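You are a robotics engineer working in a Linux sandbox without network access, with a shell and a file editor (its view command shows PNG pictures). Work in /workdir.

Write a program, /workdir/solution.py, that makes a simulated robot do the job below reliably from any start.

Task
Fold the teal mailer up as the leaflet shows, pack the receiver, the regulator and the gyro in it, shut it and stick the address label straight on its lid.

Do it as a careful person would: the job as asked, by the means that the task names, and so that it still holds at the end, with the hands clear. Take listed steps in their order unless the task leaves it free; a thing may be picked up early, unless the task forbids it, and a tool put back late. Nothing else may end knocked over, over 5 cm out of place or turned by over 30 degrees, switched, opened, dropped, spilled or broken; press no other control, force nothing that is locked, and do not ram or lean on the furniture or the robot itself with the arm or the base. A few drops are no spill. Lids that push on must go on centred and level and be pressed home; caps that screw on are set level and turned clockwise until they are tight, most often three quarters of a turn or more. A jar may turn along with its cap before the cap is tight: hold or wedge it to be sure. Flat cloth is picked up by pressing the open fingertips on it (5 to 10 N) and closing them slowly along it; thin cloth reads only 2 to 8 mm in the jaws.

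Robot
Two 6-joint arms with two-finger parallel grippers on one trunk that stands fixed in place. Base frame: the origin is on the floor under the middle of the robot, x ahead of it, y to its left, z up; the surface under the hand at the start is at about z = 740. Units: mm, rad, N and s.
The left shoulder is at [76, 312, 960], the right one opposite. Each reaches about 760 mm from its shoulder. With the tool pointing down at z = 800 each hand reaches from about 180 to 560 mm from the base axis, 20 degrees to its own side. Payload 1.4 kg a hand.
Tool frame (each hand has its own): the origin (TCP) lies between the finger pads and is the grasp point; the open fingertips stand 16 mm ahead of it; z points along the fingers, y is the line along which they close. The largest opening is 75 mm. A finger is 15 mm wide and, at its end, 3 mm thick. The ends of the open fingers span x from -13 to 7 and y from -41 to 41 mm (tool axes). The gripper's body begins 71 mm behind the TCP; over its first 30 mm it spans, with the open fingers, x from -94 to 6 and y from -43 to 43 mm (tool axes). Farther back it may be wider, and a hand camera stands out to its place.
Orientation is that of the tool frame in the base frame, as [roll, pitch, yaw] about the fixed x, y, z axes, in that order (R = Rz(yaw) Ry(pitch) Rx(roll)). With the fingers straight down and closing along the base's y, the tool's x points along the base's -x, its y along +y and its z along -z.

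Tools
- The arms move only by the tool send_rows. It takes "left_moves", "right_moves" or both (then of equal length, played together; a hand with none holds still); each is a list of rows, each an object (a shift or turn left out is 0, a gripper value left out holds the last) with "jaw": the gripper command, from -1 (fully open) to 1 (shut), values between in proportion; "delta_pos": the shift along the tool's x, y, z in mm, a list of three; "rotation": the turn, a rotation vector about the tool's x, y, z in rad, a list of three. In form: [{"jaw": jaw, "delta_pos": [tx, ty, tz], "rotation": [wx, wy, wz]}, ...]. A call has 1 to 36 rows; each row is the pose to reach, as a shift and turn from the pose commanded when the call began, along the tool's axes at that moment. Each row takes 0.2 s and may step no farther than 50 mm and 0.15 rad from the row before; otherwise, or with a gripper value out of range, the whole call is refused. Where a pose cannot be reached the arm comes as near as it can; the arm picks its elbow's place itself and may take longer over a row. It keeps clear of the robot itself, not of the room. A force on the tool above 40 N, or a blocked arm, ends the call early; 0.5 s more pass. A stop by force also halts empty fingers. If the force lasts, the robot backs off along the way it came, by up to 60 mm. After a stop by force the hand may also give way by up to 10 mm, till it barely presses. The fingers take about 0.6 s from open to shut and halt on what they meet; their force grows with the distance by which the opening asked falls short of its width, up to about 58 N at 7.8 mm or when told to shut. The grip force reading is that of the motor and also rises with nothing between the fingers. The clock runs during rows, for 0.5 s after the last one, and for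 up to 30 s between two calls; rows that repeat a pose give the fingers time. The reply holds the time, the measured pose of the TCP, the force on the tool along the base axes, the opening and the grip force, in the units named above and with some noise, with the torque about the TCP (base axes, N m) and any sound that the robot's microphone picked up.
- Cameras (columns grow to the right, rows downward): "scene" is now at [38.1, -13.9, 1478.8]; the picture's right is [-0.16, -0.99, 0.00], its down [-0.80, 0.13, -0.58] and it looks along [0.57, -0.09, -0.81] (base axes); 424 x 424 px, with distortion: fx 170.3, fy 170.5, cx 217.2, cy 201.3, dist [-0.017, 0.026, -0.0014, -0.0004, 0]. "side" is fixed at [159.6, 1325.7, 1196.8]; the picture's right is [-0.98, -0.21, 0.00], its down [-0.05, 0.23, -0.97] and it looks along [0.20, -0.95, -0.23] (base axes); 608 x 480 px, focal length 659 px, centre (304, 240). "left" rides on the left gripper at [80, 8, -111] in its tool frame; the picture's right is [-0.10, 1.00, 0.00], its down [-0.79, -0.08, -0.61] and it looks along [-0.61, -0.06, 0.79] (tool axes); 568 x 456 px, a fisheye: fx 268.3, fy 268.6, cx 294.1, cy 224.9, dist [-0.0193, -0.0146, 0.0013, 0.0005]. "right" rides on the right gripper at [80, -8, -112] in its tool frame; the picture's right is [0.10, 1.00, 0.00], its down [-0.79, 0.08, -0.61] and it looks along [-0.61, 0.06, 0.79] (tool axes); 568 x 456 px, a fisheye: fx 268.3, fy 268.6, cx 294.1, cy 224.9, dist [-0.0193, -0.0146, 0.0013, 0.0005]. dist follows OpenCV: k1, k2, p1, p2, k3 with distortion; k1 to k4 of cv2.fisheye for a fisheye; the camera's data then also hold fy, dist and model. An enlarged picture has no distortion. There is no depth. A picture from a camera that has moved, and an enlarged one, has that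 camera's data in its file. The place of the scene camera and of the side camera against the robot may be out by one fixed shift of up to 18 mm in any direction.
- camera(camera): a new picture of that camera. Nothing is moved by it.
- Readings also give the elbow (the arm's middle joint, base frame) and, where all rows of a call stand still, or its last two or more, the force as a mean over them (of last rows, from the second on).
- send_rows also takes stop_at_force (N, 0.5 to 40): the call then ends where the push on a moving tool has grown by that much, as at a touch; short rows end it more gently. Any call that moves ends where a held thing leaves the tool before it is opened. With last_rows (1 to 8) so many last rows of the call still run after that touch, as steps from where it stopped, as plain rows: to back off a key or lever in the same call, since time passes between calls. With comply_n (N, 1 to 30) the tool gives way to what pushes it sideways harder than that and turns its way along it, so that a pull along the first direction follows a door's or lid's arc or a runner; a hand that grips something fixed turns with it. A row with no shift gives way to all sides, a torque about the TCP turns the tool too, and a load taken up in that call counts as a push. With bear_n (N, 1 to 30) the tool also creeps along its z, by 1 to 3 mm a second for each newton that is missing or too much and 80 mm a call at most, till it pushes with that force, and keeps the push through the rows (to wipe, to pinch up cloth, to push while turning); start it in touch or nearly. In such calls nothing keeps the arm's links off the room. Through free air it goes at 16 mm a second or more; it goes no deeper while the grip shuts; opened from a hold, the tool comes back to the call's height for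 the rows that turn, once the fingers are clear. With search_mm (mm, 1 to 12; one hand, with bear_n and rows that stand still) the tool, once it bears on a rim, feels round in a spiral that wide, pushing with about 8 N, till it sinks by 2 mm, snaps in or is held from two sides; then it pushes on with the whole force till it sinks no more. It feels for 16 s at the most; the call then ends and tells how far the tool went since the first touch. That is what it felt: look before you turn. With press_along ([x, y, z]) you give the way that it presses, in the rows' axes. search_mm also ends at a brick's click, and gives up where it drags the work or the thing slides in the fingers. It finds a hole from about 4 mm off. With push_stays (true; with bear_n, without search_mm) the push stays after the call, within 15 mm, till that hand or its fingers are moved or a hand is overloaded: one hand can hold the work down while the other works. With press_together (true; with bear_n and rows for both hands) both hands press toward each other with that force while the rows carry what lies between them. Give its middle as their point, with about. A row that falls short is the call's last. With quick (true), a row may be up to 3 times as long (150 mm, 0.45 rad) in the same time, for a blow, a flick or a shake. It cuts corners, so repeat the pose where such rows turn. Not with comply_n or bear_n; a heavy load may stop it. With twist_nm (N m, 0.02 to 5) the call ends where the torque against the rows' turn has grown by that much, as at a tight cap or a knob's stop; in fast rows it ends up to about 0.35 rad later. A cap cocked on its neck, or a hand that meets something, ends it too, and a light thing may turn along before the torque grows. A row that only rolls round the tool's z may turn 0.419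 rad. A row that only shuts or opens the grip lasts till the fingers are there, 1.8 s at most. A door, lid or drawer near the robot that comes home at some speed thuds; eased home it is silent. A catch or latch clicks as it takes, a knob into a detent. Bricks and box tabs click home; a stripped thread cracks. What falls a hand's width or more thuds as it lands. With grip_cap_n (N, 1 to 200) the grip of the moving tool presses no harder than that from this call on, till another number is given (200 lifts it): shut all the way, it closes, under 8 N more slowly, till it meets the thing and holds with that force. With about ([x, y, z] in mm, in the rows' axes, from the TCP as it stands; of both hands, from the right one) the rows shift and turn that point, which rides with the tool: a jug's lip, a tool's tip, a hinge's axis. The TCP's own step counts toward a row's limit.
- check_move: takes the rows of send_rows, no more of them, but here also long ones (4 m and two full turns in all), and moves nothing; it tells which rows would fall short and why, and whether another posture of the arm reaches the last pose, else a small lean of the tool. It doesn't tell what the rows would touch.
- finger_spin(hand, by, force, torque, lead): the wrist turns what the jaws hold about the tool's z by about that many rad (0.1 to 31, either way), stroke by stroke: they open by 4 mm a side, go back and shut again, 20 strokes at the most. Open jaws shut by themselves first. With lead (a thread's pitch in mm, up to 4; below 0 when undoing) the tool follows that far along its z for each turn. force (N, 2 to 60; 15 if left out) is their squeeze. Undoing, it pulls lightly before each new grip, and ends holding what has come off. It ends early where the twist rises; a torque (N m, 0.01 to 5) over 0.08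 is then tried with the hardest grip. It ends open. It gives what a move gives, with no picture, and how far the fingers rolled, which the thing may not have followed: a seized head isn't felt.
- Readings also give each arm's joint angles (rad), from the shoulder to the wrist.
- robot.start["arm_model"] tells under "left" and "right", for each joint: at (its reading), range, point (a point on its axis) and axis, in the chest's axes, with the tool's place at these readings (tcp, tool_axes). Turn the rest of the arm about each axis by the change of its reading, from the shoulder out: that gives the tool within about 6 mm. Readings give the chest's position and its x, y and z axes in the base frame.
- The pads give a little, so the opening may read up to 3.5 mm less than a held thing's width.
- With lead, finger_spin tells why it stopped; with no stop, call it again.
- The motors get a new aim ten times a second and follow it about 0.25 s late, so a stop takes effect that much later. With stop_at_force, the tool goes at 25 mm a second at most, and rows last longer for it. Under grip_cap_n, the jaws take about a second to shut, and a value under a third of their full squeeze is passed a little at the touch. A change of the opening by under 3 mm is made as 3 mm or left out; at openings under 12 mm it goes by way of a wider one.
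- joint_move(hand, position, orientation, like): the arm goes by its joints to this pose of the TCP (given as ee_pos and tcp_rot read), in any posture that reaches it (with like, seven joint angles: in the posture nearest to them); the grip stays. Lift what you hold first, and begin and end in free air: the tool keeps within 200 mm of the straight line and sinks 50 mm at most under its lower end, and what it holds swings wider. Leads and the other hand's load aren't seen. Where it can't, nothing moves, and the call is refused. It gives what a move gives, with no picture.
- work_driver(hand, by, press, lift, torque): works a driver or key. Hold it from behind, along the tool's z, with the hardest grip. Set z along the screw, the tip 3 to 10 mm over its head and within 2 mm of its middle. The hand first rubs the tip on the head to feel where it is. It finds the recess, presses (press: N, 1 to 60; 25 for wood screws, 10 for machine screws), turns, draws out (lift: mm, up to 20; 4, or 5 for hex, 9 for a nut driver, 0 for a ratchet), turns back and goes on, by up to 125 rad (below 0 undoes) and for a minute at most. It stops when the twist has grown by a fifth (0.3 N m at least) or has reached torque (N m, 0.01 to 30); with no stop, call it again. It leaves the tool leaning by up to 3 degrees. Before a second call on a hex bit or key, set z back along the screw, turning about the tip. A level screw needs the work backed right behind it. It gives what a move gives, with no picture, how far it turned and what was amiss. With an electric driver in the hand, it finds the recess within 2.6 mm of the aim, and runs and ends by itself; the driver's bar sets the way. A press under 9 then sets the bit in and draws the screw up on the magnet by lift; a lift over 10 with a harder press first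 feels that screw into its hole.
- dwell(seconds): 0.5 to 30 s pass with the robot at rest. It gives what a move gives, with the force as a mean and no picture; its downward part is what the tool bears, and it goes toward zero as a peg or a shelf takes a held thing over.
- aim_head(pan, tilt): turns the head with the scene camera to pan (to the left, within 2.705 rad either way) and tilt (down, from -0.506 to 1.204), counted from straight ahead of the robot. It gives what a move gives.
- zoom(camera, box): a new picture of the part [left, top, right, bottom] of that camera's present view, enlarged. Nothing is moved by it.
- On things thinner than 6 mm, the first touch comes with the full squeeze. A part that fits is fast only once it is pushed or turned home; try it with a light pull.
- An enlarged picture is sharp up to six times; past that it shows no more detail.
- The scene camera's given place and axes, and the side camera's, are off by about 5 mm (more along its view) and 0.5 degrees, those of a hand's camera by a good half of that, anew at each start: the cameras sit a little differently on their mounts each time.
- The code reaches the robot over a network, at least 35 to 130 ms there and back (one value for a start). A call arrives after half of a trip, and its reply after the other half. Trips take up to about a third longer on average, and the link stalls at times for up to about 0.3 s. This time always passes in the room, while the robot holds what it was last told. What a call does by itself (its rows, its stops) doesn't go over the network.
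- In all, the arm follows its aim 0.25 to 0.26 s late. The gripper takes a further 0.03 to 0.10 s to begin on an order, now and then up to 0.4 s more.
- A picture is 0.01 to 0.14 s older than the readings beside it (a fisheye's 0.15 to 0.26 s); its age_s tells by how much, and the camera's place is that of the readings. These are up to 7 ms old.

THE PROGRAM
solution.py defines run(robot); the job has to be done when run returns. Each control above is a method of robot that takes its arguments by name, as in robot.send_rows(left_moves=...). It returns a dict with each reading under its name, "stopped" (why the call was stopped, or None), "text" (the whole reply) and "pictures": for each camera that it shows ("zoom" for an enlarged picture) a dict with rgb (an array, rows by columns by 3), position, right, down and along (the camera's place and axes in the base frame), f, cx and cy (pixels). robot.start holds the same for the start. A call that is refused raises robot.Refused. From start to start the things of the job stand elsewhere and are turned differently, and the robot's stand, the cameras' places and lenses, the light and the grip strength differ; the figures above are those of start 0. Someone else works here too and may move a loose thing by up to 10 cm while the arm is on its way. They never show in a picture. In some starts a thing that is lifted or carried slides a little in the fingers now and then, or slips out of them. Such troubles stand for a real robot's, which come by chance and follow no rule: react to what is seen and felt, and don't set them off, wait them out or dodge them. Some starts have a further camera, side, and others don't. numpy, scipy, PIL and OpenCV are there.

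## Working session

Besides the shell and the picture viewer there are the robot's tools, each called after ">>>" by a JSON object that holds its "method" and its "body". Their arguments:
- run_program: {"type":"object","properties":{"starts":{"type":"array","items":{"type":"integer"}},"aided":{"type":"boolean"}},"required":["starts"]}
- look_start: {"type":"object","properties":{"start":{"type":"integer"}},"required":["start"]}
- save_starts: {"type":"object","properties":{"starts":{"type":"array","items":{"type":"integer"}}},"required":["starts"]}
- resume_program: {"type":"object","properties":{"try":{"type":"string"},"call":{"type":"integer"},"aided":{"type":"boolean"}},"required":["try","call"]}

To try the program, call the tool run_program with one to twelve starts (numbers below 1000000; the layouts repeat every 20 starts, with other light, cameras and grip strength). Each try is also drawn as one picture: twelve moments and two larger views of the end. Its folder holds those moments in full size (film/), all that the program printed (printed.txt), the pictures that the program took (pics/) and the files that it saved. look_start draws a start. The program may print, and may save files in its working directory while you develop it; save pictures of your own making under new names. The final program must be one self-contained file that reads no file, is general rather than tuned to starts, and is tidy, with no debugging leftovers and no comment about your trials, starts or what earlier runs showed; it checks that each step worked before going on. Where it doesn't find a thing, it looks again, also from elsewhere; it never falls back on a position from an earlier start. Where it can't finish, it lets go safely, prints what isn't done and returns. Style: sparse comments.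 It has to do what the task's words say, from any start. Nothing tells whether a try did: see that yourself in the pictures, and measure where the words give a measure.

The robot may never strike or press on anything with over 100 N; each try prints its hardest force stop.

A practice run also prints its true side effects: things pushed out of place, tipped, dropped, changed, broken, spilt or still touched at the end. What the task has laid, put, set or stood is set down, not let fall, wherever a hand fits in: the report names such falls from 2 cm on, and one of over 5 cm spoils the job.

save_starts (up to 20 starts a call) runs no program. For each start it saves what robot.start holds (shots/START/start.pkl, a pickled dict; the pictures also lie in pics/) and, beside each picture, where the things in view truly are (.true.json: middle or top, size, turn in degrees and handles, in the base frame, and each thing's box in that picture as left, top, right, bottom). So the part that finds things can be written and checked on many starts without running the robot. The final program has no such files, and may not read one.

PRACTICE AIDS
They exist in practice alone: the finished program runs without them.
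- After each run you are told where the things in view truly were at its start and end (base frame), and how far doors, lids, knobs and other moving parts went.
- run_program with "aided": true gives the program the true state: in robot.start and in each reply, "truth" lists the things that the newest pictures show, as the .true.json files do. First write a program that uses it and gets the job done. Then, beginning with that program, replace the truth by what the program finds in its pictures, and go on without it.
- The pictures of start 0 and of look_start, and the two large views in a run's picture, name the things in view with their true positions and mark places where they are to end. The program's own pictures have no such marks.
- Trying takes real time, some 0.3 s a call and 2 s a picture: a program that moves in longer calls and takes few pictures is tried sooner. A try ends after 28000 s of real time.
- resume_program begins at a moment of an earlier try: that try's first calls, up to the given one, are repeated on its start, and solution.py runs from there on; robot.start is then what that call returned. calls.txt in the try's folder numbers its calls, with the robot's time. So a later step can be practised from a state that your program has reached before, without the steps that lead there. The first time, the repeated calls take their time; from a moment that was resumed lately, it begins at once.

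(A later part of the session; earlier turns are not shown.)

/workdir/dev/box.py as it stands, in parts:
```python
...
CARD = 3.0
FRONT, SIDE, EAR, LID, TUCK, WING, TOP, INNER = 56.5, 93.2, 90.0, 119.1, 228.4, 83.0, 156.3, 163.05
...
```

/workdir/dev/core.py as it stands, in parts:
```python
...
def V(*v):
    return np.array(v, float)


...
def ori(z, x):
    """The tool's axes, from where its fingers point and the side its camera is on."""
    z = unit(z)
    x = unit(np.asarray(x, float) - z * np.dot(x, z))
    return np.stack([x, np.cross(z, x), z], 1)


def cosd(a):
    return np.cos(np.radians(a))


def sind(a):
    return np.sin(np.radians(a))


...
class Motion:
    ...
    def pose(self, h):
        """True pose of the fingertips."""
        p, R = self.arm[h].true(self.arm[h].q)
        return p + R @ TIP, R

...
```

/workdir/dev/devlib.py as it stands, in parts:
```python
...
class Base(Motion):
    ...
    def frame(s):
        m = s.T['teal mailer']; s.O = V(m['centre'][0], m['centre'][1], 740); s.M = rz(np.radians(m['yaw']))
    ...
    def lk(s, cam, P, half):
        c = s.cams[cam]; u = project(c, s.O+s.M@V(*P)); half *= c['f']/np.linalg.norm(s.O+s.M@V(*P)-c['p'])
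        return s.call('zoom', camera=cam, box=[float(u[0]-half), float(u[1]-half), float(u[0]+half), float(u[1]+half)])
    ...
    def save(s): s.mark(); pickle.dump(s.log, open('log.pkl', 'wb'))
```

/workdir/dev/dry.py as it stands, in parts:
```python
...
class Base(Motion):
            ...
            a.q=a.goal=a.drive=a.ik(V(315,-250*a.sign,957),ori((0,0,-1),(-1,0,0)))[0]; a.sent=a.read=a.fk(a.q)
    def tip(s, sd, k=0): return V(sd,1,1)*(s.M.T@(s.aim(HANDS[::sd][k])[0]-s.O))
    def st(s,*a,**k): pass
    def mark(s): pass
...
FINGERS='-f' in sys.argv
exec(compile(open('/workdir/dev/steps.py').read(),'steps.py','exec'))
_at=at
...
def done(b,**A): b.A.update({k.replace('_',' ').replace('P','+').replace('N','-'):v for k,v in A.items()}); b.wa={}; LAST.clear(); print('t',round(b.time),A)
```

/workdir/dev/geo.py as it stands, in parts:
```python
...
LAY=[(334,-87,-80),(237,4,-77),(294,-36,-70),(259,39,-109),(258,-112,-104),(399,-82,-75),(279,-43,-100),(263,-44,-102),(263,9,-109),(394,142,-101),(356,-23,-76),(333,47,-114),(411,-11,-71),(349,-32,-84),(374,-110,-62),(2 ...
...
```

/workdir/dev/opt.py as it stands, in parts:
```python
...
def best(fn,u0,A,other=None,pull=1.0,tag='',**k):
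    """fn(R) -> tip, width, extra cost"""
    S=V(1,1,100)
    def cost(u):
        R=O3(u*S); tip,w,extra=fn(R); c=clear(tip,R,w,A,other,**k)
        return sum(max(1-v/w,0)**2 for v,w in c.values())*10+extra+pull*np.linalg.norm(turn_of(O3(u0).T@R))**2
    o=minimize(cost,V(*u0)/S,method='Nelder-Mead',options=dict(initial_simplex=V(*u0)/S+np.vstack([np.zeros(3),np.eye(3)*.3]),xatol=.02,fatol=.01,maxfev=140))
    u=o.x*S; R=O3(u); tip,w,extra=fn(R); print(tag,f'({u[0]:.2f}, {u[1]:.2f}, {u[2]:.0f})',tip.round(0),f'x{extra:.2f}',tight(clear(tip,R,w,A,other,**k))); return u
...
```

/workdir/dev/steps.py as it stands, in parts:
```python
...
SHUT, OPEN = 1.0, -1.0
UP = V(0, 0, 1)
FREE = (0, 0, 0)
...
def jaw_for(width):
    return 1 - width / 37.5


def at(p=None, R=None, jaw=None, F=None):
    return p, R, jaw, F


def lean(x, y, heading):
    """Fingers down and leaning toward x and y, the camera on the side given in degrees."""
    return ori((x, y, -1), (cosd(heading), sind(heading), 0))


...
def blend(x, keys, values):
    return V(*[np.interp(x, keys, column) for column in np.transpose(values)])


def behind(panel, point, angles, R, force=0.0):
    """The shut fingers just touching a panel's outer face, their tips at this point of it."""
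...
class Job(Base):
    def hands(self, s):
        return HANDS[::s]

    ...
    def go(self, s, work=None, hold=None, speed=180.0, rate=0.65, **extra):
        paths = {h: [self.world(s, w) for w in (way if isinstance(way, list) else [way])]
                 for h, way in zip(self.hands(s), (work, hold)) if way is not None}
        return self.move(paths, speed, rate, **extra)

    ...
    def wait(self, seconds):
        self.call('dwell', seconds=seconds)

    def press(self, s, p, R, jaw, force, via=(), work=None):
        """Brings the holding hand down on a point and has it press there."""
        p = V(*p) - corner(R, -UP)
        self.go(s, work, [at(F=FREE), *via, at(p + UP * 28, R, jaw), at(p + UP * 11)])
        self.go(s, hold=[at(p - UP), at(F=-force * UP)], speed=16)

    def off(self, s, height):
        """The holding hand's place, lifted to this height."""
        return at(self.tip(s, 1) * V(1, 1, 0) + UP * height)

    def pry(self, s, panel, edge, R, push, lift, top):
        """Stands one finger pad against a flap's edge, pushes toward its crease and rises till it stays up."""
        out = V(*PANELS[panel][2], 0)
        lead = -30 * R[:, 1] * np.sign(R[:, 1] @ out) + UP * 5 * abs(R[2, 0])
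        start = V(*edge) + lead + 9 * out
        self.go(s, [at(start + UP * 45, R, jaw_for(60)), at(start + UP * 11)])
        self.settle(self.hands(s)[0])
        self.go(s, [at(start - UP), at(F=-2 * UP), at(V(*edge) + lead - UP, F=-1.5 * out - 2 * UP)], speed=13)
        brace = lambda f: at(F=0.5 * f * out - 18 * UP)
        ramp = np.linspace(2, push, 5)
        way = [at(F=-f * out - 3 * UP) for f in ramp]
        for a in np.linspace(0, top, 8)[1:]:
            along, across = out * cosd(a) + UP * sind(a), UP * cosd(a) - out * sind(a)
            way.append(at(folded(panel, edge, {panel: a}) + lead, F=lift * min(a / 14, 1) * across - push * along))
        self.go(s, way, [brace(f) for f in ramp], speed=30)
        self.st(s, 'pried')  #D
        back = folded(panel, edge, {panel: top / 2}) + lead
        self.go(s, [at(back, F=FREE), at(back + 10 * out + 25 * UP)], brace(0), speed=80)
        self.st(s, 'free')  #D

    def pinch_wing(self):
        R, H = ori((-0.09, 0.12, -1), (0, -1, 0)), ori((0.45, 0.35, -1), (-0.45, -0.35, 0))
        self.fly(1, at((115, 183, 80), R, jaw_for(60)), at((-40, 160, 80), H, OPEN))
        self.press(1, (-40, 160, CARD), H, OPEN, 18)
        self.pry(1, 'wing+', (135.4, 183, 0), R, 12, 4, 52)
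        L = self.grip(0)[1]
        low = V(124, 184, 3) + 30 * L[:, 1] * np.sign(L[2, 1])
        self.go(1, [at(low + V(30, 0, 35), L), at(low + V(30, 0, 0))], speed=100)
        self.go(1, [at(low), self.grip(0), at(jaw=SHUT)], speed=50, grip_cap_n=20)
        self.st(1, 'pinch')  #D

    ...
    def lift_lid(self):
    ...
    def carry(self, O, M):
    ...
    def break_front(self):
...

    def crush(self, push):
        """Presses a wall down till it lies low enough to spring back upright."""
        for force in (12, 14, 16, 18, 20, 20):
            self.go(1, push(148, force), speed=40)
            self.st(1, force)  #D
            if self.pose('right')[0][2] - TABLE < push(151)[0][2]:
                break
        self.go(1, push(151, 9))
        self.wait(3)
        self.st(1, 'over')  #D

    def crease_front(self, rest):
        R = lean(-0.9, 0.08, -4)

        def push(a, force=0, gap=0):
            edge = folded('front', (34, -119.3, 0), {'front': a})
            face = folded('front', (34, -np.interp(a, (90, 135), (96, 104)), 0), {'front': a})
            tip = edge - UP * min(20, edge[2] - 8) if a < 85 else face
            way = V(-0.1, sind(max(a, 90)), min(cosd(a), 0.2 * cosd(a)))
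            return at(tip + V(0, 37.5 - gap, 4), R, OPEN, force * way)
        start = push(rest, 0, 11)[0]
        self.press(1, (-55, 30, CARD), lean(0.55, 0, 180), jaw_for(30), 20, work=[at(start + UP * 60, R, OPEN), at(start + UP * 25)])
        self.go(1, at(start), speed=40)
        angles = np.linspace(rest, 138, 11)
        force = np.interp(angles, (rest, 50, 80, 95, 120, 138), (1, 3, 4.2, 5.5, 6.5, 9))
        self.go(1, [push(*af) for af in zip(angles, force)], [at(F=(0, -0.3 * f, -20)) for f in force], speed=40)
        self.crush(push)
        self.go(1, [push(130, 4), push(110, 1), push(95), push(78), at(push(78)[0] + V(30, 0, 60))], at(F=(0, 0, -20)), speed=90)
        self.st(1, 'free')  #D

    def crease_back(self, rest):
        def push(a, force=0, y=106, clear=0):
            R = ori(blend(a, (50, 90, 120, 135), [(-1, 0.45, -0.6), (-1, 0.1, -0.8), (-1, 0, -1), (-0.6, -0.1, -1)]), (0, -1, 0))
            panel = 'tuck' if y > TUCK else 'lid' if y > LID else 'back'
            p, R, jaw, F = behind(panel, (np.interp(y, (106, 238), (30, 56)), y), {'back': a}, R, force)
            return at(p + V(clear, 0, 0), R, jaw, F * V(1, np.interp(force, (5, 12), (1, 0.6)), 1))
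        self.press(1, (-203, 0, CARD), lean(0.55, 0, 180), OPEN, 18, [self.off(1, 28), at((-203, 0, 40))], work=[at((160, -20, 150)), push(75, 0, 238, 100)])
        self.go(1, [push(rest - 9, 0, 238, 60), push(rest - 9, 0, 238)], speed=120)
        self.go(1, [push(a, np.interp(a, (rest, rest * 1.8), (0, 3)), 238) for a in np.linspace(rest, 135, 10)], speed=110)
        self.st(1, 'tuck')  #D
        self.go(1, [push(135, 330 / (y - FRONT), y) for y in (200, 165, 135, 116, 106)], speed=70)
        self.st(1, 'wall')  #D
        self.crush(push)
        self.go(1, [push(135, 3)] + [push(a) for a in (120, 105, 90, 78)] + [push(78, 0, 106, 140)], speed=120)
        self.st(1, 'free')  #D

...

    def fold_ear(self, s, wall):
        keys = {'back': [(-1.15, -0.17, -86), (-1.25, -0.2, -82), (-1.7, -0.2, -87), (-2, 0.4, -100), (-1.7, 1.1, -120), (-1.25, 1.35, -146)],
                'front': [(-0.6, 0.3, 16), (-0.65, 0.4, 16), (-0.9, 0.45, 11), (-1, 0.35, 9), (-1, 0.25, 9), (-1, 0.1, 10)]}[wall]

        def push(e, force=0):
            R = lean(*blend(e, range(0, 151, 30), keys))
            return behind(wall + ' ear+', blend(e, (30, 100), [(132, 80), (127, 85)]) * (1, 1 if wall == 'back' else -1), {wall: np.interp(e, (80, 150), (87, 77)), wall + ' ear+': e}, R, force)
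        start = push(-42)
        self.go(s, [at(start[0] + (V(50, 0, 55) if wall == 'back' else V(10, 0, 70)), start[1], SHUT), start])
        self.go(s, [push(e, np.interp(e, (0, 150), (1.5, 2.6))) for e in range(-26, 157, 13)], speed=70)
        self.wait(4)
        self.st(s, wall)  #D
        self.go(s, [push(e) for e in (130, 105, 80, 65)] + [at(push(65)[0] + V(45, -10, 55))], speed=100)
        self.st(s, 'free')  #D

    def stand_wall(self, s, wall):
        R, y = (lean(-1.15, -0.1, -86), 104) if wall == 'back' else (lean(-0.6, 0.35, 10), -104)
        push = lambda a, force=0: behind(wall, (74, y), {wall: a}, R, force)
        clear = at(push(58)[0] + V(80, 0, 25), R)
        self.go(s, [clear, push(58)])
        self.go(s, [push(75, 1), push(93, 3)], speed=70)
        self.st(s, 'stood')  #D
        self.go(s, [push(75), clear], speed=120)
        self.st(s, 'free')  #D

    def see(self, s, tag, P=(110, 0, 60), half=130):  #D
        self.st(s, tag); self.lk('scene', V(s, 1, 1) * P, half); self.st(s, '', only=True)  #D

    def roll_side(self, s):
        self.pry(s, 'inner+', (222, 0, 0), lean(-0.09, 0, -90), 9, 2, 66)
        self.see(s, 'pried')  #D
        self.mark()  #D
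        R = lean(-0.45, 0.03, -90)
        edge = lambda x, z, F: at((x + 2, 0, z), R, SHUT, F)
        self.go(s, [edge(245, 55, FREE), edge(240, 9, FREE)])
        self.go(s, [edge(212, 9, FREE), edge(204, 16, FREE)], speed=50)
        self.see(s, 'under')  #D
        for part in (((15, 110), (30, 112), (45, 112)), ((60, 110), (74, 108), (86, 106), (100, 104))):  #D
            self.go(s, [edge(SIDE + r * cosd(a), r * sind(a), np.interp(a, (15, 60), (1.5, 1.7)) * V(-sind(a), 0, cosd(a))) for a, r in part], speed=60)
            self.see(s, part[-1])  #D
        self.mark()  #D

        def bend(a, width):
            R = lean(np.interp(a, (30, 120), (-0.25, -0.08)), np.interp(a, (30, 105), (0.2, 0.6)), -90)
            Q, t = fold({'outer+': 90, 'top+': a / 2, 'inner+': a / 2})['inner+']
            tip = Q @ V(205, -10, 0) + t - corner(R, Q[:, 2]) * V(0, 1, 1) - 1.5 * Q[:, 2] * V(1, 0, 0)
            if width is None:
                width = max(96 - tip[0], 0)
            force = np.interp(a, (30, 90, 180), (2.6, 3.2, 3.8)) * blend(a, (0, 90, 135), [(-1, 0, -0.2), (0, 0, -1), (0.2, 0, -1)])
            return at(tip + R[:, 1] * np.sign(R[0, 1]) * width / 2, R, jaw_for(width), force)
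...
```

```bash
cd /workdir/dev; cat > o2.py <<'E'
from opt import *
A=[{'front':92,'back':92,'wing+':33,'wing-':0},{'front':88,'back':88,'wing-':33}]
for x,y,w in ((-45,0,44),(-45,10,30),(-60,5,30),(-70,5,30),(-30,10,30)):
    def fn(R):
        tilt=np.degrees(np.arccos(-R[2,2])); return V(x,y,3),w,.01*max(tilt-30,0)**2
    best(fn,(.55,.15,175),A,None,hand='left',skip=('base',),tag=f'{x} {y} {w}',pull=.5,spots=[(390,0,-90),(390,-90,-90),(390,90,-90)])
E
time python3 o2.py
```

```text
-45 0 44 (0.06, 0.59, 173) [-45.   0.   3.] x0.00 finger:front=0 body:front=-0
-45 10 30 (0.48, 0.18, 180) [-45.  10.   3.] x0.00 body:front=8 wrist:tuck=1
-60 5 30 (0.19, 0.10, 174) [-60.   5.   3.] x0.00 body:front=11 wrist:tuck=1
-70 5 30 (0.66, 0.16, 178) [-70.   5.   3.] x0.18 finger:front=9 body:front ear-=5 wrist:tuck=1 body:wing-=4
-30 10 30 (0.52, 0.16, 177) [-30.  10.   3.] x0.00 body:front=9 wrist:tuck=1
real	0m14.200s
user	0m14.367s
sys	0m0.036s
```

```bash
cd /workdir; python3 - <<'E'
s=open('dev/steps.py').read()
a=s.index("    def crease_back"); b=s.index("    def fold_ear")
new='''    def on_lid(self, a, force=0, y=238, clear=0):
        """The shut fingers behind the back wall or the lid, with the wall at this angle."""
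        R = ori(blend(a, (50, 90, 120, 135), [(-1, 0.45, -0.6), (-1, 0.1, -0.8), (-1, 0, -1), (-0.6, -0.1, -1)]), (0, -1, 0))
        panel = 'tuck' if y > TUCK else 'lid' if y > LID else 'back'
        p, R, jaw, F = behind(panel, (np.interp(y, (106, 238), (30, 56)), y), {'back': a}, R, force)
        return at(p + V(clear, 0, 0), R, jaw, F * V(1, np.interp(force, (5, 12), (1, 0.6)), 1))

    def crease_back(self, rest):
        push = self.on_lid
        self.press(1, (-203, 0, CARD), lean(0.55, 0, 180), OPEN, 18, [self.off(1, 28), at((-203, 0, 40))], work=[at((160, -20, 150)), push(75, clear=100)])
        self.go(1, [push(rest - 9, clear=60), push(rest - 9)], speed=120)
        self.go(1, [push(a, np.interp(a, (rest, rest * 1.8), (0, 3))) for a in np.linspace(rest, 135, 10)], speed=110)
        self.st(1, 'tuck')  #D
        self.go(1, [push(135, 330 / (y - FRONT), y) for y in (200, 165, 135, 116, 106)], speed=70)
        self.st(1, 'wall')  #D
        self.crush(lambda a, force=0: push(a, force, 106))
        self.go(1, [push(135, 3, 106), push(127, 0, 170)] + [push(a) for a in (120, 106, 92, 79)] + [push(79, clear=100)], speed=140)
        self.st(1, 'free')  #D

    def hold_front(self, s, via=(), work=None):
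        """The holding hand pinches the front wall, keeps it upright and bears on it."""
        R, p = lean(0.45, 0.05, 180), V(-58, -58.3, 35)
        self.go(s, work, [*via, at(p + UP * 60, R, jaw_for(40))])
        self.go(s, hold=at(p), speed=80)
        self.go(s, hold=[at(jaw=SHUT), at(), at(), at(), at(F=-15 * UP)])
        self.st(s, 'holds', True)  #D

    def stand_back(self, s):
        push = self.on_lid
        self.go(s, [at((190, 40, 170)), push(60, clear=100), push(60)])
        self.go(s, [push(75, 0.5), push(92, 1.5)], speed=110)
        self.st(s, 'stood')  #D
        self.go(s, [push(78), push(78, clear=100), at((200, 0, 170))])
        self.st(s, 'free')  #D

'''
s=s[:a]+new+s[b:]
a=s.index("    def stand_wall"); b=s.index("    def see(")
s=s[:a]+s[b:]
s=s.replace("{wall: np.interp(e, (80, 150), (87, 77)), wall + ' ear+': e}","{wall: np.interp(e, (80, 150), (87, 77 if wall == 'back' else 87)), wall + ' ear+': e}")
s=s.replace("lean(-0.09, 0, -90), 9, 2, 66)","lean(-0.09, 0.35, -90), 9, 2, 66)")
s=s.replace("""        R = lean(-0.45, 0.03, -90)
        edge = lambda x, z, F: at((x + 2, 0, z), R, SHUT, F)""","""        R = lean(-0.45, 0.45, -90)
        edge = lambda x, z, F: at((x + 2, -4, z + 2), R, SHUT, F)""")
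s=s.replace("np.interp(a, (30, 105), (0.2, 0.6)), -90)","np.interp(a, (30, 105), (0.45, 0.6)), -90)")
open('dev/steps.py','w').write(s)
E
cd dev; cat > d1.py <<'E'
from dry import *
b=Job(LAY[18]); G=frame(390,float(sys.argv[1]),-90); b.feeder=330; b.verbose=False
b.pinch_wing(); b.lift_lid(); done(b,back=50,wingP=33); b.carry(*G); b.break_front(); done(b,front=26,back=40)
b.crease_front(26); done(b,front=88,front_earP=-25,front_earN=-25); b.verbose=True; b.crease_back(42); done(b,back=89,back_earP=-25,back_earN=-25)
b.hold_front(-1,[at((-170,-40,170))],[at(F=FREE),at((203,0,60))]); b.fold_ear(-1,'back'); done(b,back_earN=85,back=69); b.stand_back(-1); done(b,back=89); b.fold_ear(-1,'front'); done(b,front_earN=85)
b.roll_side(-1); done(b,outerN=90,topN=90,innerN=90)
E
python3 d1.py 0 -f 2>&1 | sed 's/ r finger:front=-\?[01]//; s/ l finger:inner-=-\?0//' | cut -c1-220 | awk 'NF>1' | uniq
```

```text
t 43 {'back': 50, 'wingP': 33}
t 69 {'front': 26, 'back': 40}
t 96 {'front': 88, 'front_earP': -25, 'front_earN': -25}
  crease_back:187 l finger:base=0 l finger:table=17 l body:lid=8 l body:wing-=6 l wrist:tuck=1
  crease_back:187 l finger:table=17
  crease_back:188 r finger:tuck=0
  crease_back:189 r finger:tuck=0
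  crease_back:191 r finger:lid=0 r finger:back=1
  crush:151 r finger:back=1
  crush:155 r finger:back=1
  crease_back:194 r finger:back=1 r finger:lid=1 r finger:tuck=0
t 132 {'back': 89, 'back_earP': -25, 'back_earN': -25}
  hold_front:200 l finger:table=17
  fold_ear:221 l m=18j4 l elbow=36 l finger:back ear-=0
  fold_ear:222 l finger:back ear-=0
  fold_ear:225 l finger:back ear-=1
t 158 {'back_earN': 85, 'back': 69}
  stand_back:207 l m=13j4 l finger:tuck=0
  stand_back:208 l finger:tuck=0
  stand_back:210 l finger:tuck=0
t 165 {'back': 89}
  fold_ear:221 l m=18j3 l finger:front ear-=1
  fold_ear:222 l finger:front ear-=0
  fold_ear:225 l finger:front ear-=0
t 180 {'front_earN': 85}
  pry:87 l finger:inner-=-1 l finger:table=13
  pry:94 l finger:inner-=-1 l finger:wing-=-1 l body:wing-=5
  roll_side:238 l finger:inner-=-1
  roll_side:241 l body:tuck=7
  roll_side:254 l finger:inner-=1 l body:tuck=7
  roll_side:254 l finger:inner-=1
  roll_side:254 l finger:inner-=2
  roll_side:258 l finger:front ear-=-0 l finger:outer-=2
  roll_side:258 l finger:front ear-=0 l finger:outer-=2
  roll_side:258 l finger:inner-=-1 l finger:top-=-0 l finger:front ear-=1 l finger:outer-=1
  roll_side:260 l finger:inner-=-1 l finger:top-=-1 l finger:front ear-=-1 l finger:outer-=-1
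  roll_side:263 l plank=26 l finger:inner-=-1 l finger:top-=-1 l finger:front ear-=-1 l finger:outer-=-1
  roll_side:265 l finger:inner-=-1 l finger:top-=-1 l finger:front ear-=-1 l finger:outer-=-1
t 216 {'outerN': 90, 'topN': 90, 'innerN': 90}
```

```bash
cd /workdir; python3 - <<'E'
s=open('dev/steps.py').read()
s=s.replace("def pry(self, s, panel, edge, R, push, lift, top):","def pry(self, s, panel, edge, R, width, push, lift, top):")
s=s.replace("lead = -30 * R[:, 1]","lead = -width / 2 * R[:, 1]").replace("at(start + UP * 45, R, jaw_for(60))","at(start + UP * 45, R, jaw_for(width))")
s=s.replace("R, 12, 4, 52)","R, 60, 12, 4, 52)").replace("lean(-0.09, 0.35, -90), 9, 2, 66)","lean(-0.14, 0.25, -90), 40, 9, 2, 66)")
s=s.replace("""        R = lean(-0.45, 0.45, -90)""","""        R = lean(-0.45, 0.55, -90)""").replace("np.interp(a, (30, 105), (0.45, 0.6)), -90)","0.6, -90)")
open('dev/steps.py','w').write(s)
E
cd dev; python3 d1.py 0 -f 2>&1 | sed 's/ r finger:front=-\?[01]//; s/ l finger:inner-=-\?0//' | cut -c1-220 | awk 'NF>1' | uniq | sed -n '/pry/,$p' | head -6; cd ..; cat > dev/e.py <<'E'
def run(robot):
    b = Job(robot)
    def look(P, half):
        b.lk('scene', P, half); b.st(1, 'look'); b.frame(); b.mark()
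    b.crease_front(26); look((0, 0, 30), 170)
    b.crease_back(42); look((0, 0, 30), 170)
    b.hold_front(-1,[at((-170,-40,170))],[at(F=FREE),at((203,0,60))]); look((0, 0, 30), 170)
    b.fold_ear(-1, 'back'); b.stand_back(-1); look((-60, 0, 30), 130)
    b.fold_ear(-1, 'front'); look((-60, 0, 30), 130)
    b.save()
E
./mk dev/e.py 37 27
```

```text
  pry:87 l finger:inner-=-1 l finger:table=13
  pry:94 l finger:inner-=-1 l body:wing-=8
  roll_side:238 l finger:inner-=-1
  roll_side:254 l finger:inner-=1
  roll_side:254 l finger:inner-=2
  roll_side:258 l finger:front ear-=-0 l finger:outer-=2
```

>>> {"method": "resume_program", "body": {"try": "037_start18", "call": 27, "aided": true}}

```text
start 18: the program ran to its end; ended at 180 s after 42 calls; force stops 0; side effects: ml box right side is still touched; ml box front is still touched; picture: runs/050_start18/film.png
truly, at the start (base frame, mm): teal mailer middle [311.0, -14.0, 741.0], turned -72.0 degrees; receiver middle [422.0, 374.0, 752.0], turned -10.0 degrees; teal mailer inside top [315.0, -13.0, 743.0], turned -72.0 degrees; regulator middle [412.0, 300.0, 753.0], turned -3.0 degrees; gyro middle [432.0, 449.0, 752.0], turned -1.0 degrees; address label middle [358.0, -368.0, 815.0], turned -70.0 degrees; teal mailer front wall middle [227.0, -40.0, 741.0], turned to 0.0 degrees (shut 90.0, open 0.0); sunscreen middle [265.0, 585.0, 781.0], turned -100.0 degrees; teal mailer right front ear middle [263.0, -150.0, 741.0], turned to -0.0 degrees (shut 90.0, open 0.0); teal mailer right outer wall middle [349.0, -133.0, 741.0], turned to -0.0 degrees (shut 90.0, open 0.0); teal mailer right wall top middle [359.0, -166.0, 741.0], turned to 0.0 degrees (shut 90.0, open 0.0); teal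 mailer back wall middle [395.0, 13.0, 741.0], turned to -0.0 degrees (shut 90.0, open 0.0); teal mailer left front ear middle [194.0, 69.0, 741.0], turned to -0.0 degrees (shut 90.0, open 0.0); teal mailer right back ear middle [428.0, -97.0, 741.0], turned to 0.0 degrees (shut 90.0, open 0.0); teal mailer left outer wall middle [273.0, 105.0, 741.0], turned to -0.0 degrees (shut 90.0, open 0.0); teal mailer right inner wall middle [370.0, -199.0, 741.0], turned to 0.0 degrees (shut 90.0, open 0.0)
truly, at the end (base frame, mm): teal mailer middle [378.0, -47.0, 741.0], turned -124.0 degrees; receiver middle [422.0, 374.0, 752.0], turned -10.0 degrees; teal mailer inside top [381.0, -49.0, 743.0], turned -124.0 degrees; regulator middle [412.0, 300.0, 753.0], turned -3.0 degrees; gyro middle [432.0, 449.0, 752.0], turned -1.0 degrees; address label middle [358.0, -368.0, 815.0], turned -70.0 degrees; teal mailer right front ear middle [256.0, -103.0, 769.0], turned to -3.8 degrees (shut 90.0, open 0.0); teal mailer right outer wall middle [308.0, -151.0, 741.0], turned to -0.0 degrees (shut 90.0, open 0.0); teal mailer right wall top middle [288.0, -179.0, 741.0], turned to 0.0 degrees (shut 90.0, open 0.0); teal mailer left front ear middle [387.0, 86.0, 769.0], turned to -0.9 degrees (shut 90.0, open 0.0); teal mailer right inner wall middle [269.0, -208.0, 742.0], turned to 0.0 degrees (shut 90.0, open 0.0); teal mailer front wall middle [322.0, -9.0, 771.0], turned to 68.9 degrees (shut 90.0, open 0.0); teal mailer right back ear middle [372.0, -179.0, 771.0], turned to -25.3 degrees (shut 90.0, open 0.0); teal mailer right lid wing middle [359.0, -159.0, 859.0], turned to 20.8 degrees (shut 90.0, open 0.0); teal mailer left wall top middle [468.0, 85.0, 742.0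], turned to 0.1 degrees (shut 90.0, open 0.0); teal mailer left outer wall middle [448.0, 56.0, 742.0], turned to 0.0 degrees (shut 90.0, open 0.0)
truly, parts that move: teal mailer front wall turns from 90 (shut) to 0 (open) degrees: 0 at the start, 0 to 142.5 on the way, 68.9 at the end; teal mailer right front ear turns from 90 (shut) to 0 (open) degrees: -0 at the start, -16.1 to -0 on the way, -3.8 at the end; teal mailer right outer wall turns from 90 (shut) to 0 (open) degrees: -0 at the start, -0 to 1.1 on the way, -0 at the end; teal mailer right wall top turns from 90 (shut) to 0 (open) degrees: 0 at the start, 0 to 0 on the way, 0 at the end; teal mailer back wall turns from 90 (shut) to 0 (open) degrees: -0 at the start, -0 to 153.7 on the way, 89 at the end; teal mailer left front ear turns from 90 (shut) to 0 (open) degrees: -0 at the start, -16.1 to 0.1 on the way, -0.9 at the end; teal mailer right back ear turns from 90 (shut) to 0 (open) degrees: 0 at the start, -50.2 to 0.1 on the way, -25.3 at the end; teal mailer left outer wall turns from 90 (shut) to 0 (open) degrees: -0 at the start, -0.4 to 0.5 on the way, 0 at the end
[32] 12  r 37,16,31 d -3,4,1 F 0,-5,11 w75 box 0,1,1 0 F=140 B=38 Lfe=-9 Rfe=-9
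[33] 14  r 37,18,29 d -3,3,3 F 0,-6,10 w75 box 0,1,1 0 F=142 B=38 Lfe=-16 Rfe=-16
[35] over  r 36,17,30 d -2,5,0 F 0,-4,8 w75 box 0,1,1 0 F=141 B=38 Lfe=-14 Rfe=-14
[36] free  r 67,-36,106 d -3,3,1 F 0,0,-1 w75 box 0,1,1 0 B=38 Rfe=-3 F=82 Lfe=-3
[37] look  r 67,-36,106 d -3,3,1 F 0,0,-1 w75 box 0,1,1 0 B=38 Rfe=-3 F=82 Lfe=-3
MARK 37
[41] tuck  r 63,-80,126 d -7,13,8 F 1,-2,1 box 0,0,2 0 Rw=30 L=7 Lfe=-3 Rfe=-3
[42] wall  r 37,-14,49 d -7,40,-7 F 3,-3,10 box 0,0,1 0 L=17 Rw=17 B=141 F=76 Rbe=-9 Rfe=-4 Lbe=-9
[43] 12  r 36,-19,40 d -6,37,-7 F 1,1,17 box 0,0,1 0 L=22 Rw=10 B=145 F=57 Rbe=-17 Rfe=-4
[44] 14  r 36,-21,38 d -6,39,-5 F 1,1,15 box 0,0,1 0 L=21 Rw=12 B=147 F=53 Rbe=-23 Rfe=-4
[45] 16  r 37,-22,36 d -7,40,-3 F -1,2,17 box 0,0,1 0 L=20 Rw=12 B=148 F=52 Rbe=-27 Rfe=-4
[46] 18  r 37,-24,35 d -7,41,-2 F 0,2,18 box 0,0,1 0 L=19 Rw=14 B=150 F=49 Rbe=-30 Rfe=-4
[47] 20  r 37,-26,32 d -7,43,0 F -1,3,18 box 0,0,1 0 L=21 Rw=17 B=151 F=43 Rbe=-35 Rfe=-4
[48] 20  r 37,-26,31 d -7,44,1 F -2,3,16 box 0,0,1 0 L=20 Rw=17 B=152 F=42 Rbe=-40 Rfe=-4
[50] over  r 37,-23,33 d -7,39,-3 F 1,-1,8 box 0,0,1 0 L=16 Rw=18 B=154 F=43 Rbe=-50 Rfe=-4
[51] free  r 157,107,174 d -1,3,2 F 0,-3,0 box 0,-1,2 0 Lfe=-3 Lbe=-25 Rw=21 Rbe=-25
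[52] look  r 157,107,174 d -1,3,2 F 0,-3,0 box 0,-1,2 0 Lfe=-3 Lbe=-25 Rw=21 Rbe=-25
MARK 52
[55] holds  l 203,0,61 d 0,0,-1 F -1,0,0 w75 r -103,-94,4 d 45,35,31 F 0,0,1 box 6,-15,1 -11 Rfe=-5 F=58 Lfe=-3 Rbe=-25
[56] look  r 103,-94,4 d -45,35,31 F 0,0,1 box 6,-15,1 -11 Rfe=-5 F=58 Lfe=-3 Rbe=-25
MARK 56
[59] back  l 59,51,38 d -1,-7,-5 F 1,0,2 box 15,-4,2 -5 Rfe=-4 Lbe=-26 B=85 F=61
[60] free  l 157,14,84 d 0,0,0 F -1,-1,0 box 15,-4,2 -5 Rfe=-4 F=61 Rbe=-25
[62] stood  l 56,52,181 d 0,8,2 F 0,3,0 box 14,-7,1 -4 Rfe=-4 F=61 L=7 Rbe=-25 Rw=21
[63] free  l 200,-1,169 d 0,1,1 F 1,3,1 box 14,-7,1 -4 Rfe=-4 F=61 Rbe=-25 Rw=21 B=89 L=7
[64] look  r 114,-62,3 d -55,29,32 F 0,-1,0 box 14,-7,1 -4 Rfe=-4 F=61 Rbe=-25 Rw=21 B=89 L=7
MARK 64
[67] front  l 57,-51,27 d 4,20,4 F 0,-2,1 box 14,29,1 -14 Rfe=-4 F=69 Rbe=-25 Rw=21
[68] free  l 158,-34,86 d -1,-1,-1 F 0,-1,-2 box 15,31,1 -15 Rfe=-4 F=69 Rbe=-25 Rw=21
[69] look  r 104,-49,3 d -57,25,32 F 0,0,2 box 15,31,1 -15 Rfe=-4 F=69 Rbe=-25 Rw=21
MARK 69
MARK 69
```

```bash
cd /workdir; python3 - <<'E'
s=open('dev/steps.py').read()
a=s.index("    def crush"); b=s.index("    def crease_front")
s=s[:a]+'''    def felt(self, s, k=0):
        """Where a hand's fingertips are, in the mailer's frame."""
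        return V(s, 1, 1) * (self.M.T @ (self.pose(self.hands(s)[k])[0] - self.O))

'''+s[b:]
s=s.replace("""        self.crush(push)
        self.go(1, [push(130, 4), push(110, 1), push(95), push(78), at(push(78)[0] + V(30, 0, 60))]""","""        self.wait(3)
        self.st(1, 'over')  #D
        self.go(1, [push(120, 4), push(100, 1), push(84), push(68), at(push(68)[0] + V(30, 0, 60))]""")
a=s.index("    def on_lid"); b=s.index("    def stand_back")
new='''    def on_lid(self, a, force=0, y=238, clear=0, drag=0):
        """The shut fingers behind the back wall or the lid, with the wall at this angle."""
        R = ori(blend(a, (50, 90, 122), [(-1, 0.45, -0.6), (-1, 0.1, -0.8), (-0.8, -0.2, -1)]), (0, -1, 0))
        panel = 'tuck' if y > TUCK else 'lid' if y > LID else 'back'
        p, R, jaw, F = behind(panel, (np.interp(y, (106, 238), (36, 56)), y), {'back': a}, R, force)
        return at(p + V(clear, 0, 0), R, jaw, F - drag * force * V(0, cosd(a), sind(a)))

    def crease_back(self, rest):
        push = self.on_lid
        self.press(1, (-203, 0, CARD), lean(0.55, 0, 180), OPEN, 18, [self.off(1, 28), at((-203, 0, 40))], work=[at((160, -20, 150)), push(75, clear=100)])
        self.go(1, [push(rest - 9, clear=60), push(rest - 9)], speed=120)
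        self.go(1, [push(a, np.interp(a, (rest, rest * 1.8), (0, 2.6))) for a in np.linspace(rest, 134, 10)], speed=110)
        self.st(1, 'tuck')  #D
        self.go(1, [push(126, 170 / (y - FRONT), y, drag=1) for y in (215, 185, 160, 135, 116, 106)], speed=70)
        self.st(1, 'wall')  #D
        self.go(1, push(136, 7.5, 106, drag=0.5), speed=40)
        self.st(1, 'wall')  #D
        slope = lambda p: (p[2] - CARD / 2) / (FRONT - p[1])
        for force in (12, 14, 16, 18, 20, 20):
            self.go(1, push(148, force, 106, drag=0.25), speed=40)
            self.st(1, force)  #D
            if slope(self.felt(1)) < slope(push(148, 0, 106)[0]):
                break
        self.go(1, push(150, 9, 106, drag=0.25))
        self.wait(3)
        self.st(1, 'over')  #D
        self.go(1, [push(135, 2, 106), push(122, 0, 160)] + [push(a) for a in (116, 104, 92, 79)] + [push(79, clear=100)], speed=140)
        self.st(1, 'free')  #D

    def hold_front(self, s, via=(), work=None):
        """The holding hand pinches the front wall, keeps it upright and bears on it."""
        R, p = lean(0.45, 0.05, 180), V(-58, -58.3, 35)
        self.go(s, work, [*via, at(p + V(0, -8, 55), R, OPEN)])
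        self.go(s, hold=at(p + V(0, -8, 0)), speed=90)
        self.go(s, hold=[at(p, jaw=jaw_for(20)), at(jaw=SHUT), at(), at(), at(F=-15 * UP)], speed=15)
        self.st(s, 'holds', True)  #D

'''
s=s[:a]+new+s[b:]
open('dev/steps.py','w').write(s)
E
cd dev; sed -i 's/front=88,front_earP=-25,front_earN=-25/front=75/' d1.py; sed -i 's/    def tip(s, sd, k=0)/    def pose(s,h): return s.aim(h)\n    def tip(s, sd, k=0)/' dry.py; python3 d1.py 0 -f 2>&1 | sed 's/ r finger:front=-\?[01]//; s/ l finger:inner-=-\?0//' | cut -c1-220 | awk 'NF>1' | uniq | sed -n '/crease_back/,/stand_back/p' | head -16; cd ..; ./mk dev/e.py 37 27
```

```text
  crease_back:181 l finger:base=0 l finger:table=17 l body:lid=8 l body:wing-=6 l wrist:tuck=1
  crease_back:181 l finger:table=17
  crease_back:182 r finger:tuck=0
  crease_back:183 r finger:tuck=0
  crease_back:185 r finger:lid=0 r finger:back=0
  crease_back:187 r finger:back=1
  crease_back:191 r finger:back=0
  crease_back:195 r finger:back=0
  crease_back:198 r finger:back=1 r finger:lid=1 r finger:tuck=0
t 126 {'back': 89, 'back_earP': -25, 'back_earN': -25}
  hold_front:204 l finger:table=17
  fold_ear:225 l m=18j4 l elbow=36 l finger:back ear-=0
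  fold_ear:226 l finger:back ear-=0
  fold_ear:229 l finger:back ear-=1
t 152 {'back_earN': 85, 'back': 69}
  stand_back:211 l m=13j4 l finger:tuck=0
```

>>> {"method": "resume_program", "body": {"try": "037_start18", "call": 27, "aided": true}}

```text
start 18: the program ran to its end; ended at 174 s after 35 calls; force stops 0; side effects: ml box front is still touched; picture: runs/051_start18/film.png
truly, at the start (base frame, mm): teal mailer middle [311.0, -14.0, 741.0], turned -72.0 degrees; receiver middle [422.0, 374.0, 752.0], turned -10.0 degrees; teal mailer inside top [315.0, -13.0, 743.0], turned -72.0 degrees; regulator middle [412.0, 300.0, 753.0], turned -3.0 degrees; gyro middle [432.0, 449.0, 752.0], turned -1.0 degrees; address label middle [358.0, -368.0, 815.0], turned -70.0 degrees; teal mailer front wall middle [227.0, -40.0, 741.0], turned to 0.0 degrees (shut 90.0, open 0.0); sunscreen middle [265.0, 585.0, 781.0], turned -100.0 degrees; teal mailer right front ear middle [263.0, -150.0, 741.0], turned to -0.0 degrees (shut 90.0, open 0.0); teal mailer right outer wall middle [349.0, -133.0, 741.0], turned to -0.0 degrees (shut 90.0, open 0.0); teal mailer right wall top middle [359.0, -166.0, 741.0], turned to 0.0 degrees (shut 90.0, open 0.0); teal mailer back wall middle [395.0, 13.0, 741.0], turned to -0.0 degrees (shut 90.0, open 0.0); teal mailer left front ear middle [194.0, 69.0, 741.0], turned to -0.0 degrees (shut 90.0, open 0.0); teal mailer right back ear middle [428.0, -97.0, 741.0], turned to 0.0 degrees (shut 90.0, open 0.0); teal mailer left outer wall middle [273.0, 105.0, 741.0], turned to -0.0 degrees (shut 90.0, open 0.0); teal mailer right inner wall middle [370.0, -199.0, 741.0], turned to 0.0 degrees (shut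 90.0, open 0.0)
truly, at the end (base frame, mm): teal mailer middle [334.0, 3.0, 742.0], turned -106.0 degrees; receiver middle [422.0, 374.0, 752.0], turned -10.0 degrees; teal mailer inside top [338.0, 2.0, 743.0], turned -106.0 degrees; regulator middle [412.0, 300.0, 753.0], turned -3.0 degrees; gyro middle [432.0, 449.0, 752.0], turned -1.0 degrees; teal mailer right front ear middle [247.0, -91.0, 772.0], turned to -1.1 degrees (shut 90.0, open 0.0); teal mailer front wall middle [278.0, 19.0, 773.0], turned to 86.6 degrees (shut 90.0, open 0.0); teal mailer right outer wall middle [301.0, -117.0, 742.0], turned to 0.1 degrees (shut 90.0, open 0.0); teal mailer left front ear middle [325.0, 95.0, 773.0], turned to 99.3 degrees (shut 90.0, open 0.0); teal mailer left wall top middle [378.0, 157.0, 742.0], turned to -0.2 degrees (shut 90.0, open 0.0); teal mailer left inner wall middle [387.0, 190.0, 742.0], turned to 0.4 degrees (shut 90.0, open 0.0); teal mailer left outer wall middle [368.0, 124.0, 742.0], turned to 0.0 degrees (shut 90.0, open 0.0); teal mailer right wall top middle [291.0, -151.0, 742.0], turned to 0.3 degrees (shut 90.0, open 0.0); teal mailer left back ear middle [399.0, 82.0, 777.0], turned to 82.7 degrees (shut 90.0, open 0.0); teal mailer right back ear middle [366.0, -125.0, 770.0], turned to -1.2 degrees (shut 90.0, open 0.0); teal mailer back wall middle [397.0, -14.0, 772.0], turned to 73.7 degrees (shut 90.0, open 0.0)
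truly, parts that move: teal mailer front wall turns from 90 (shut) to 0 (open) degrees: 0 at the start, 0 to 136 on the way, 86.6 at the end; teal mailer right front ear turns from 90 (shut) to 0 (open) degrees: -0 at the start, -2.8 to -0 on the way, -1.1 at the end; teal mailer right outer wall turns from 90 (shut) to 0 (open) degrees: -0 at the start, -0 to 0.5 on the way, 0.1 at the end; teal mailer right wall top turns from 90 (shut) to 0 (open) degrees: 0 at the start, 0 to 0.3 on the way, 0.3 at the end; teal mailer back wall turns from 90 (shut) to 0 (open) degrees: -0 at the start, -0 to 136.3 on the way, 73.7 at the end; teal mailer left front ear turns from 90 (shut) to 0 (open) degrees: -0 at the start, -2.8 to 171 on the way, 99.3 at the end; teal mailer right back ear turns from 90 (shut) to 0 (open) degrees: 0 at the start, -2 to 0.1 on the way, -1.2 at the end; teal mailer left outer wall turns from 90 (shut) to 0 (open) degrees: -0 at the start, -0.3 to 0.5 on the way, 0 at the end
[32] over  r 37,15,34 d -3,0,4 F -2,-5,4 w75 box 0,1,1 0 F=136 B=38 Lfe=-3 Rfe=-3
[33] free  r 66,-45,102 d -2,1,1 F -1,0,-1 w75 box 0,1,1 0 B=38 F=77
[34] look  r 66,-45,102 d -2,1,1 F -1,0,-1 w75 box 0,1,1 0 B=38 F=77
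MARK 34
[38] tuck  r 62,-75,131 d -6,11,6 F 0,2,0 box 0,0,2 0 Rw=30 L=7
[39] wall  r 43,33,34 d -7,0,12 F 1,-2,2 box 0,0,2 0 B=134 L=2 Rw=30
[40] wall  r 47,26,19 d -11,-1,22 F 1,4,4 box 0,-14,1 -3 B=135 Rw=30
[41] 12  r 50,22,13 d -14,-4,20 F 1,7,10 box -1,-20,1 -5 B=136 Rbe=-2 Lbe=-2 Rw=30
[43] over  r 54,11,9 d -18,6,22 F 0,2,0 box -6,-42,2 -11 B=84 Rw=30
[44] free  r 157,107,173 d -1,3,3 F -1,-3,0 box -7,-45,2 -12 Rw=30
[45] look  r 157,107,173 d -1,3,3 F -1,-3,0 box -7,-45,2 -12 Rw=30
MARK 45
[48] holds  l 202,0,61 d 1,0,-1 F 0,0,-1 w75 r -63,-62,30 d 5,3,5 F 2,-1,14 w2 box 0,-1,2 0 F=87
[49] look  r 63,-62,30 d -5,3,5 F -2,-1,14 w2 box 0,-1,2 0 F=87
MARK 49
[52] back  l 59,50,38 d -1,-6,-5 F 1,0,2 box 0,-1,1 0 Lbe=144 F=87 B=58
[53] free  l 157,14,84 d -1,0,0 F 0,0,-1 box 0,-1,2 0 F=87 Lbe=83
[55] stood  l 55,53,181 d 1,7,2 F 1,4,0 box 0,-1,2 0 t1 F=88 Rw=30 B=92
[56] free  l 201,0,170 d -1,0,0 F 0,1,0 box 0,-1,2 0 F=87 B=74 Rw=30
[57] look  r 64,-61,30 d -6,3,5 F -3,-1,17 w2 box 0,-1,2 0 F=87 B=74 Rw=30
MARK 57
[60] front  l 62,-41,28 d -1,10,3 F 2,1,2 box 1,1,2 0 Lfe=171 F=87 Lbe=83 B=74
[61] free  l 157,-35,85 d 0,0,-1 F -1,-1,-2 box 1,0,2 0 F=87 Lfe=99 Lbe=83
[62] look  r 64,-59,30 d -6,3,5 F -2,0,17 w2 box 1,0,2 0 F=87 Lfe=99 Lbe=83
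MARK 62
MARK 62
```

```bash
cd /workdir; python3 - <<'E'
s=open('dev/steps.py').read()
a=s.index("        self.go(1, [push(126, 170"); b=s.index("        self.go(1, [push(135, 2, 106)")
new='''        self.go(1, [push(133, 170 / (y - FRONT), y, drag=0.5) for y in (215, 185, 160, 135, 113)], speed=70)
        self.st(1, 'wall')  #D

        def bear(force):
            p = self.felt(1)
            a = np.degrees(np.arctan2(p[2] - CARD / 2, p[1] - FRONT)) + 7
            return a, at(p + V(0, -sind(a), cosd(a)) * 2, F=push(a, force, 113, drag=0.3)[3])
        for force in (8, 11, 13, 15, 17, 19, 20):
            self.go(1, bear(force)[1])
            self.st(1, (force, bear(0)[0].round()))  #D
            if bear(0)[0] > 147:
                break
        self.go(1, bear(9)[1])
        self.wait(3)
        self.st(1, 'over')  #D
'''
s=s[:a]+new+s[b:]
s=s.replace("[push(135, 2, 106), push(122, 0, 160)]","[push(135, 2, 113), push(122, 0, 160)]")
open('dev/steps.py','w').write(s)
E
cat > dev/e.py <<'E'
def run(robot):
    b = Job(robot)
    def look(P, half):
        b.lk('scene', P, half); b.st(1, 'look'); b.frame(); b.mark()
    b.crease_back(42); look((0, 0, 30), 170)
    b.hold_front(-1,[at((-170,-40,170))],[at(F=FREE),at((203,0,60))]); look((0, 0, 30), 170)
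    b.fold_ear(-1, 'back'); b.stand_back(-1); look((-60, 0, 30), 130)
    b.fold_ear(-1, 'front'); look((-60, 0, 30), 130)
    b.roll_side(-1); look((-60, 0, 30), 130)
    b.save()
E
cd dev; python3 -c "
from dry import *
b=Job(LAY[18])
for a in (134,148):
    p=b.on_lid(a,0,113)[0]; print(a,np.degrees(np.arctan2(p[2]-1.5,p[1]-FRONT)))
"; cd ..; ./mk dev/e.py 51 34
```

```text
134 127.05976685104399
148 142.11038749653517
```

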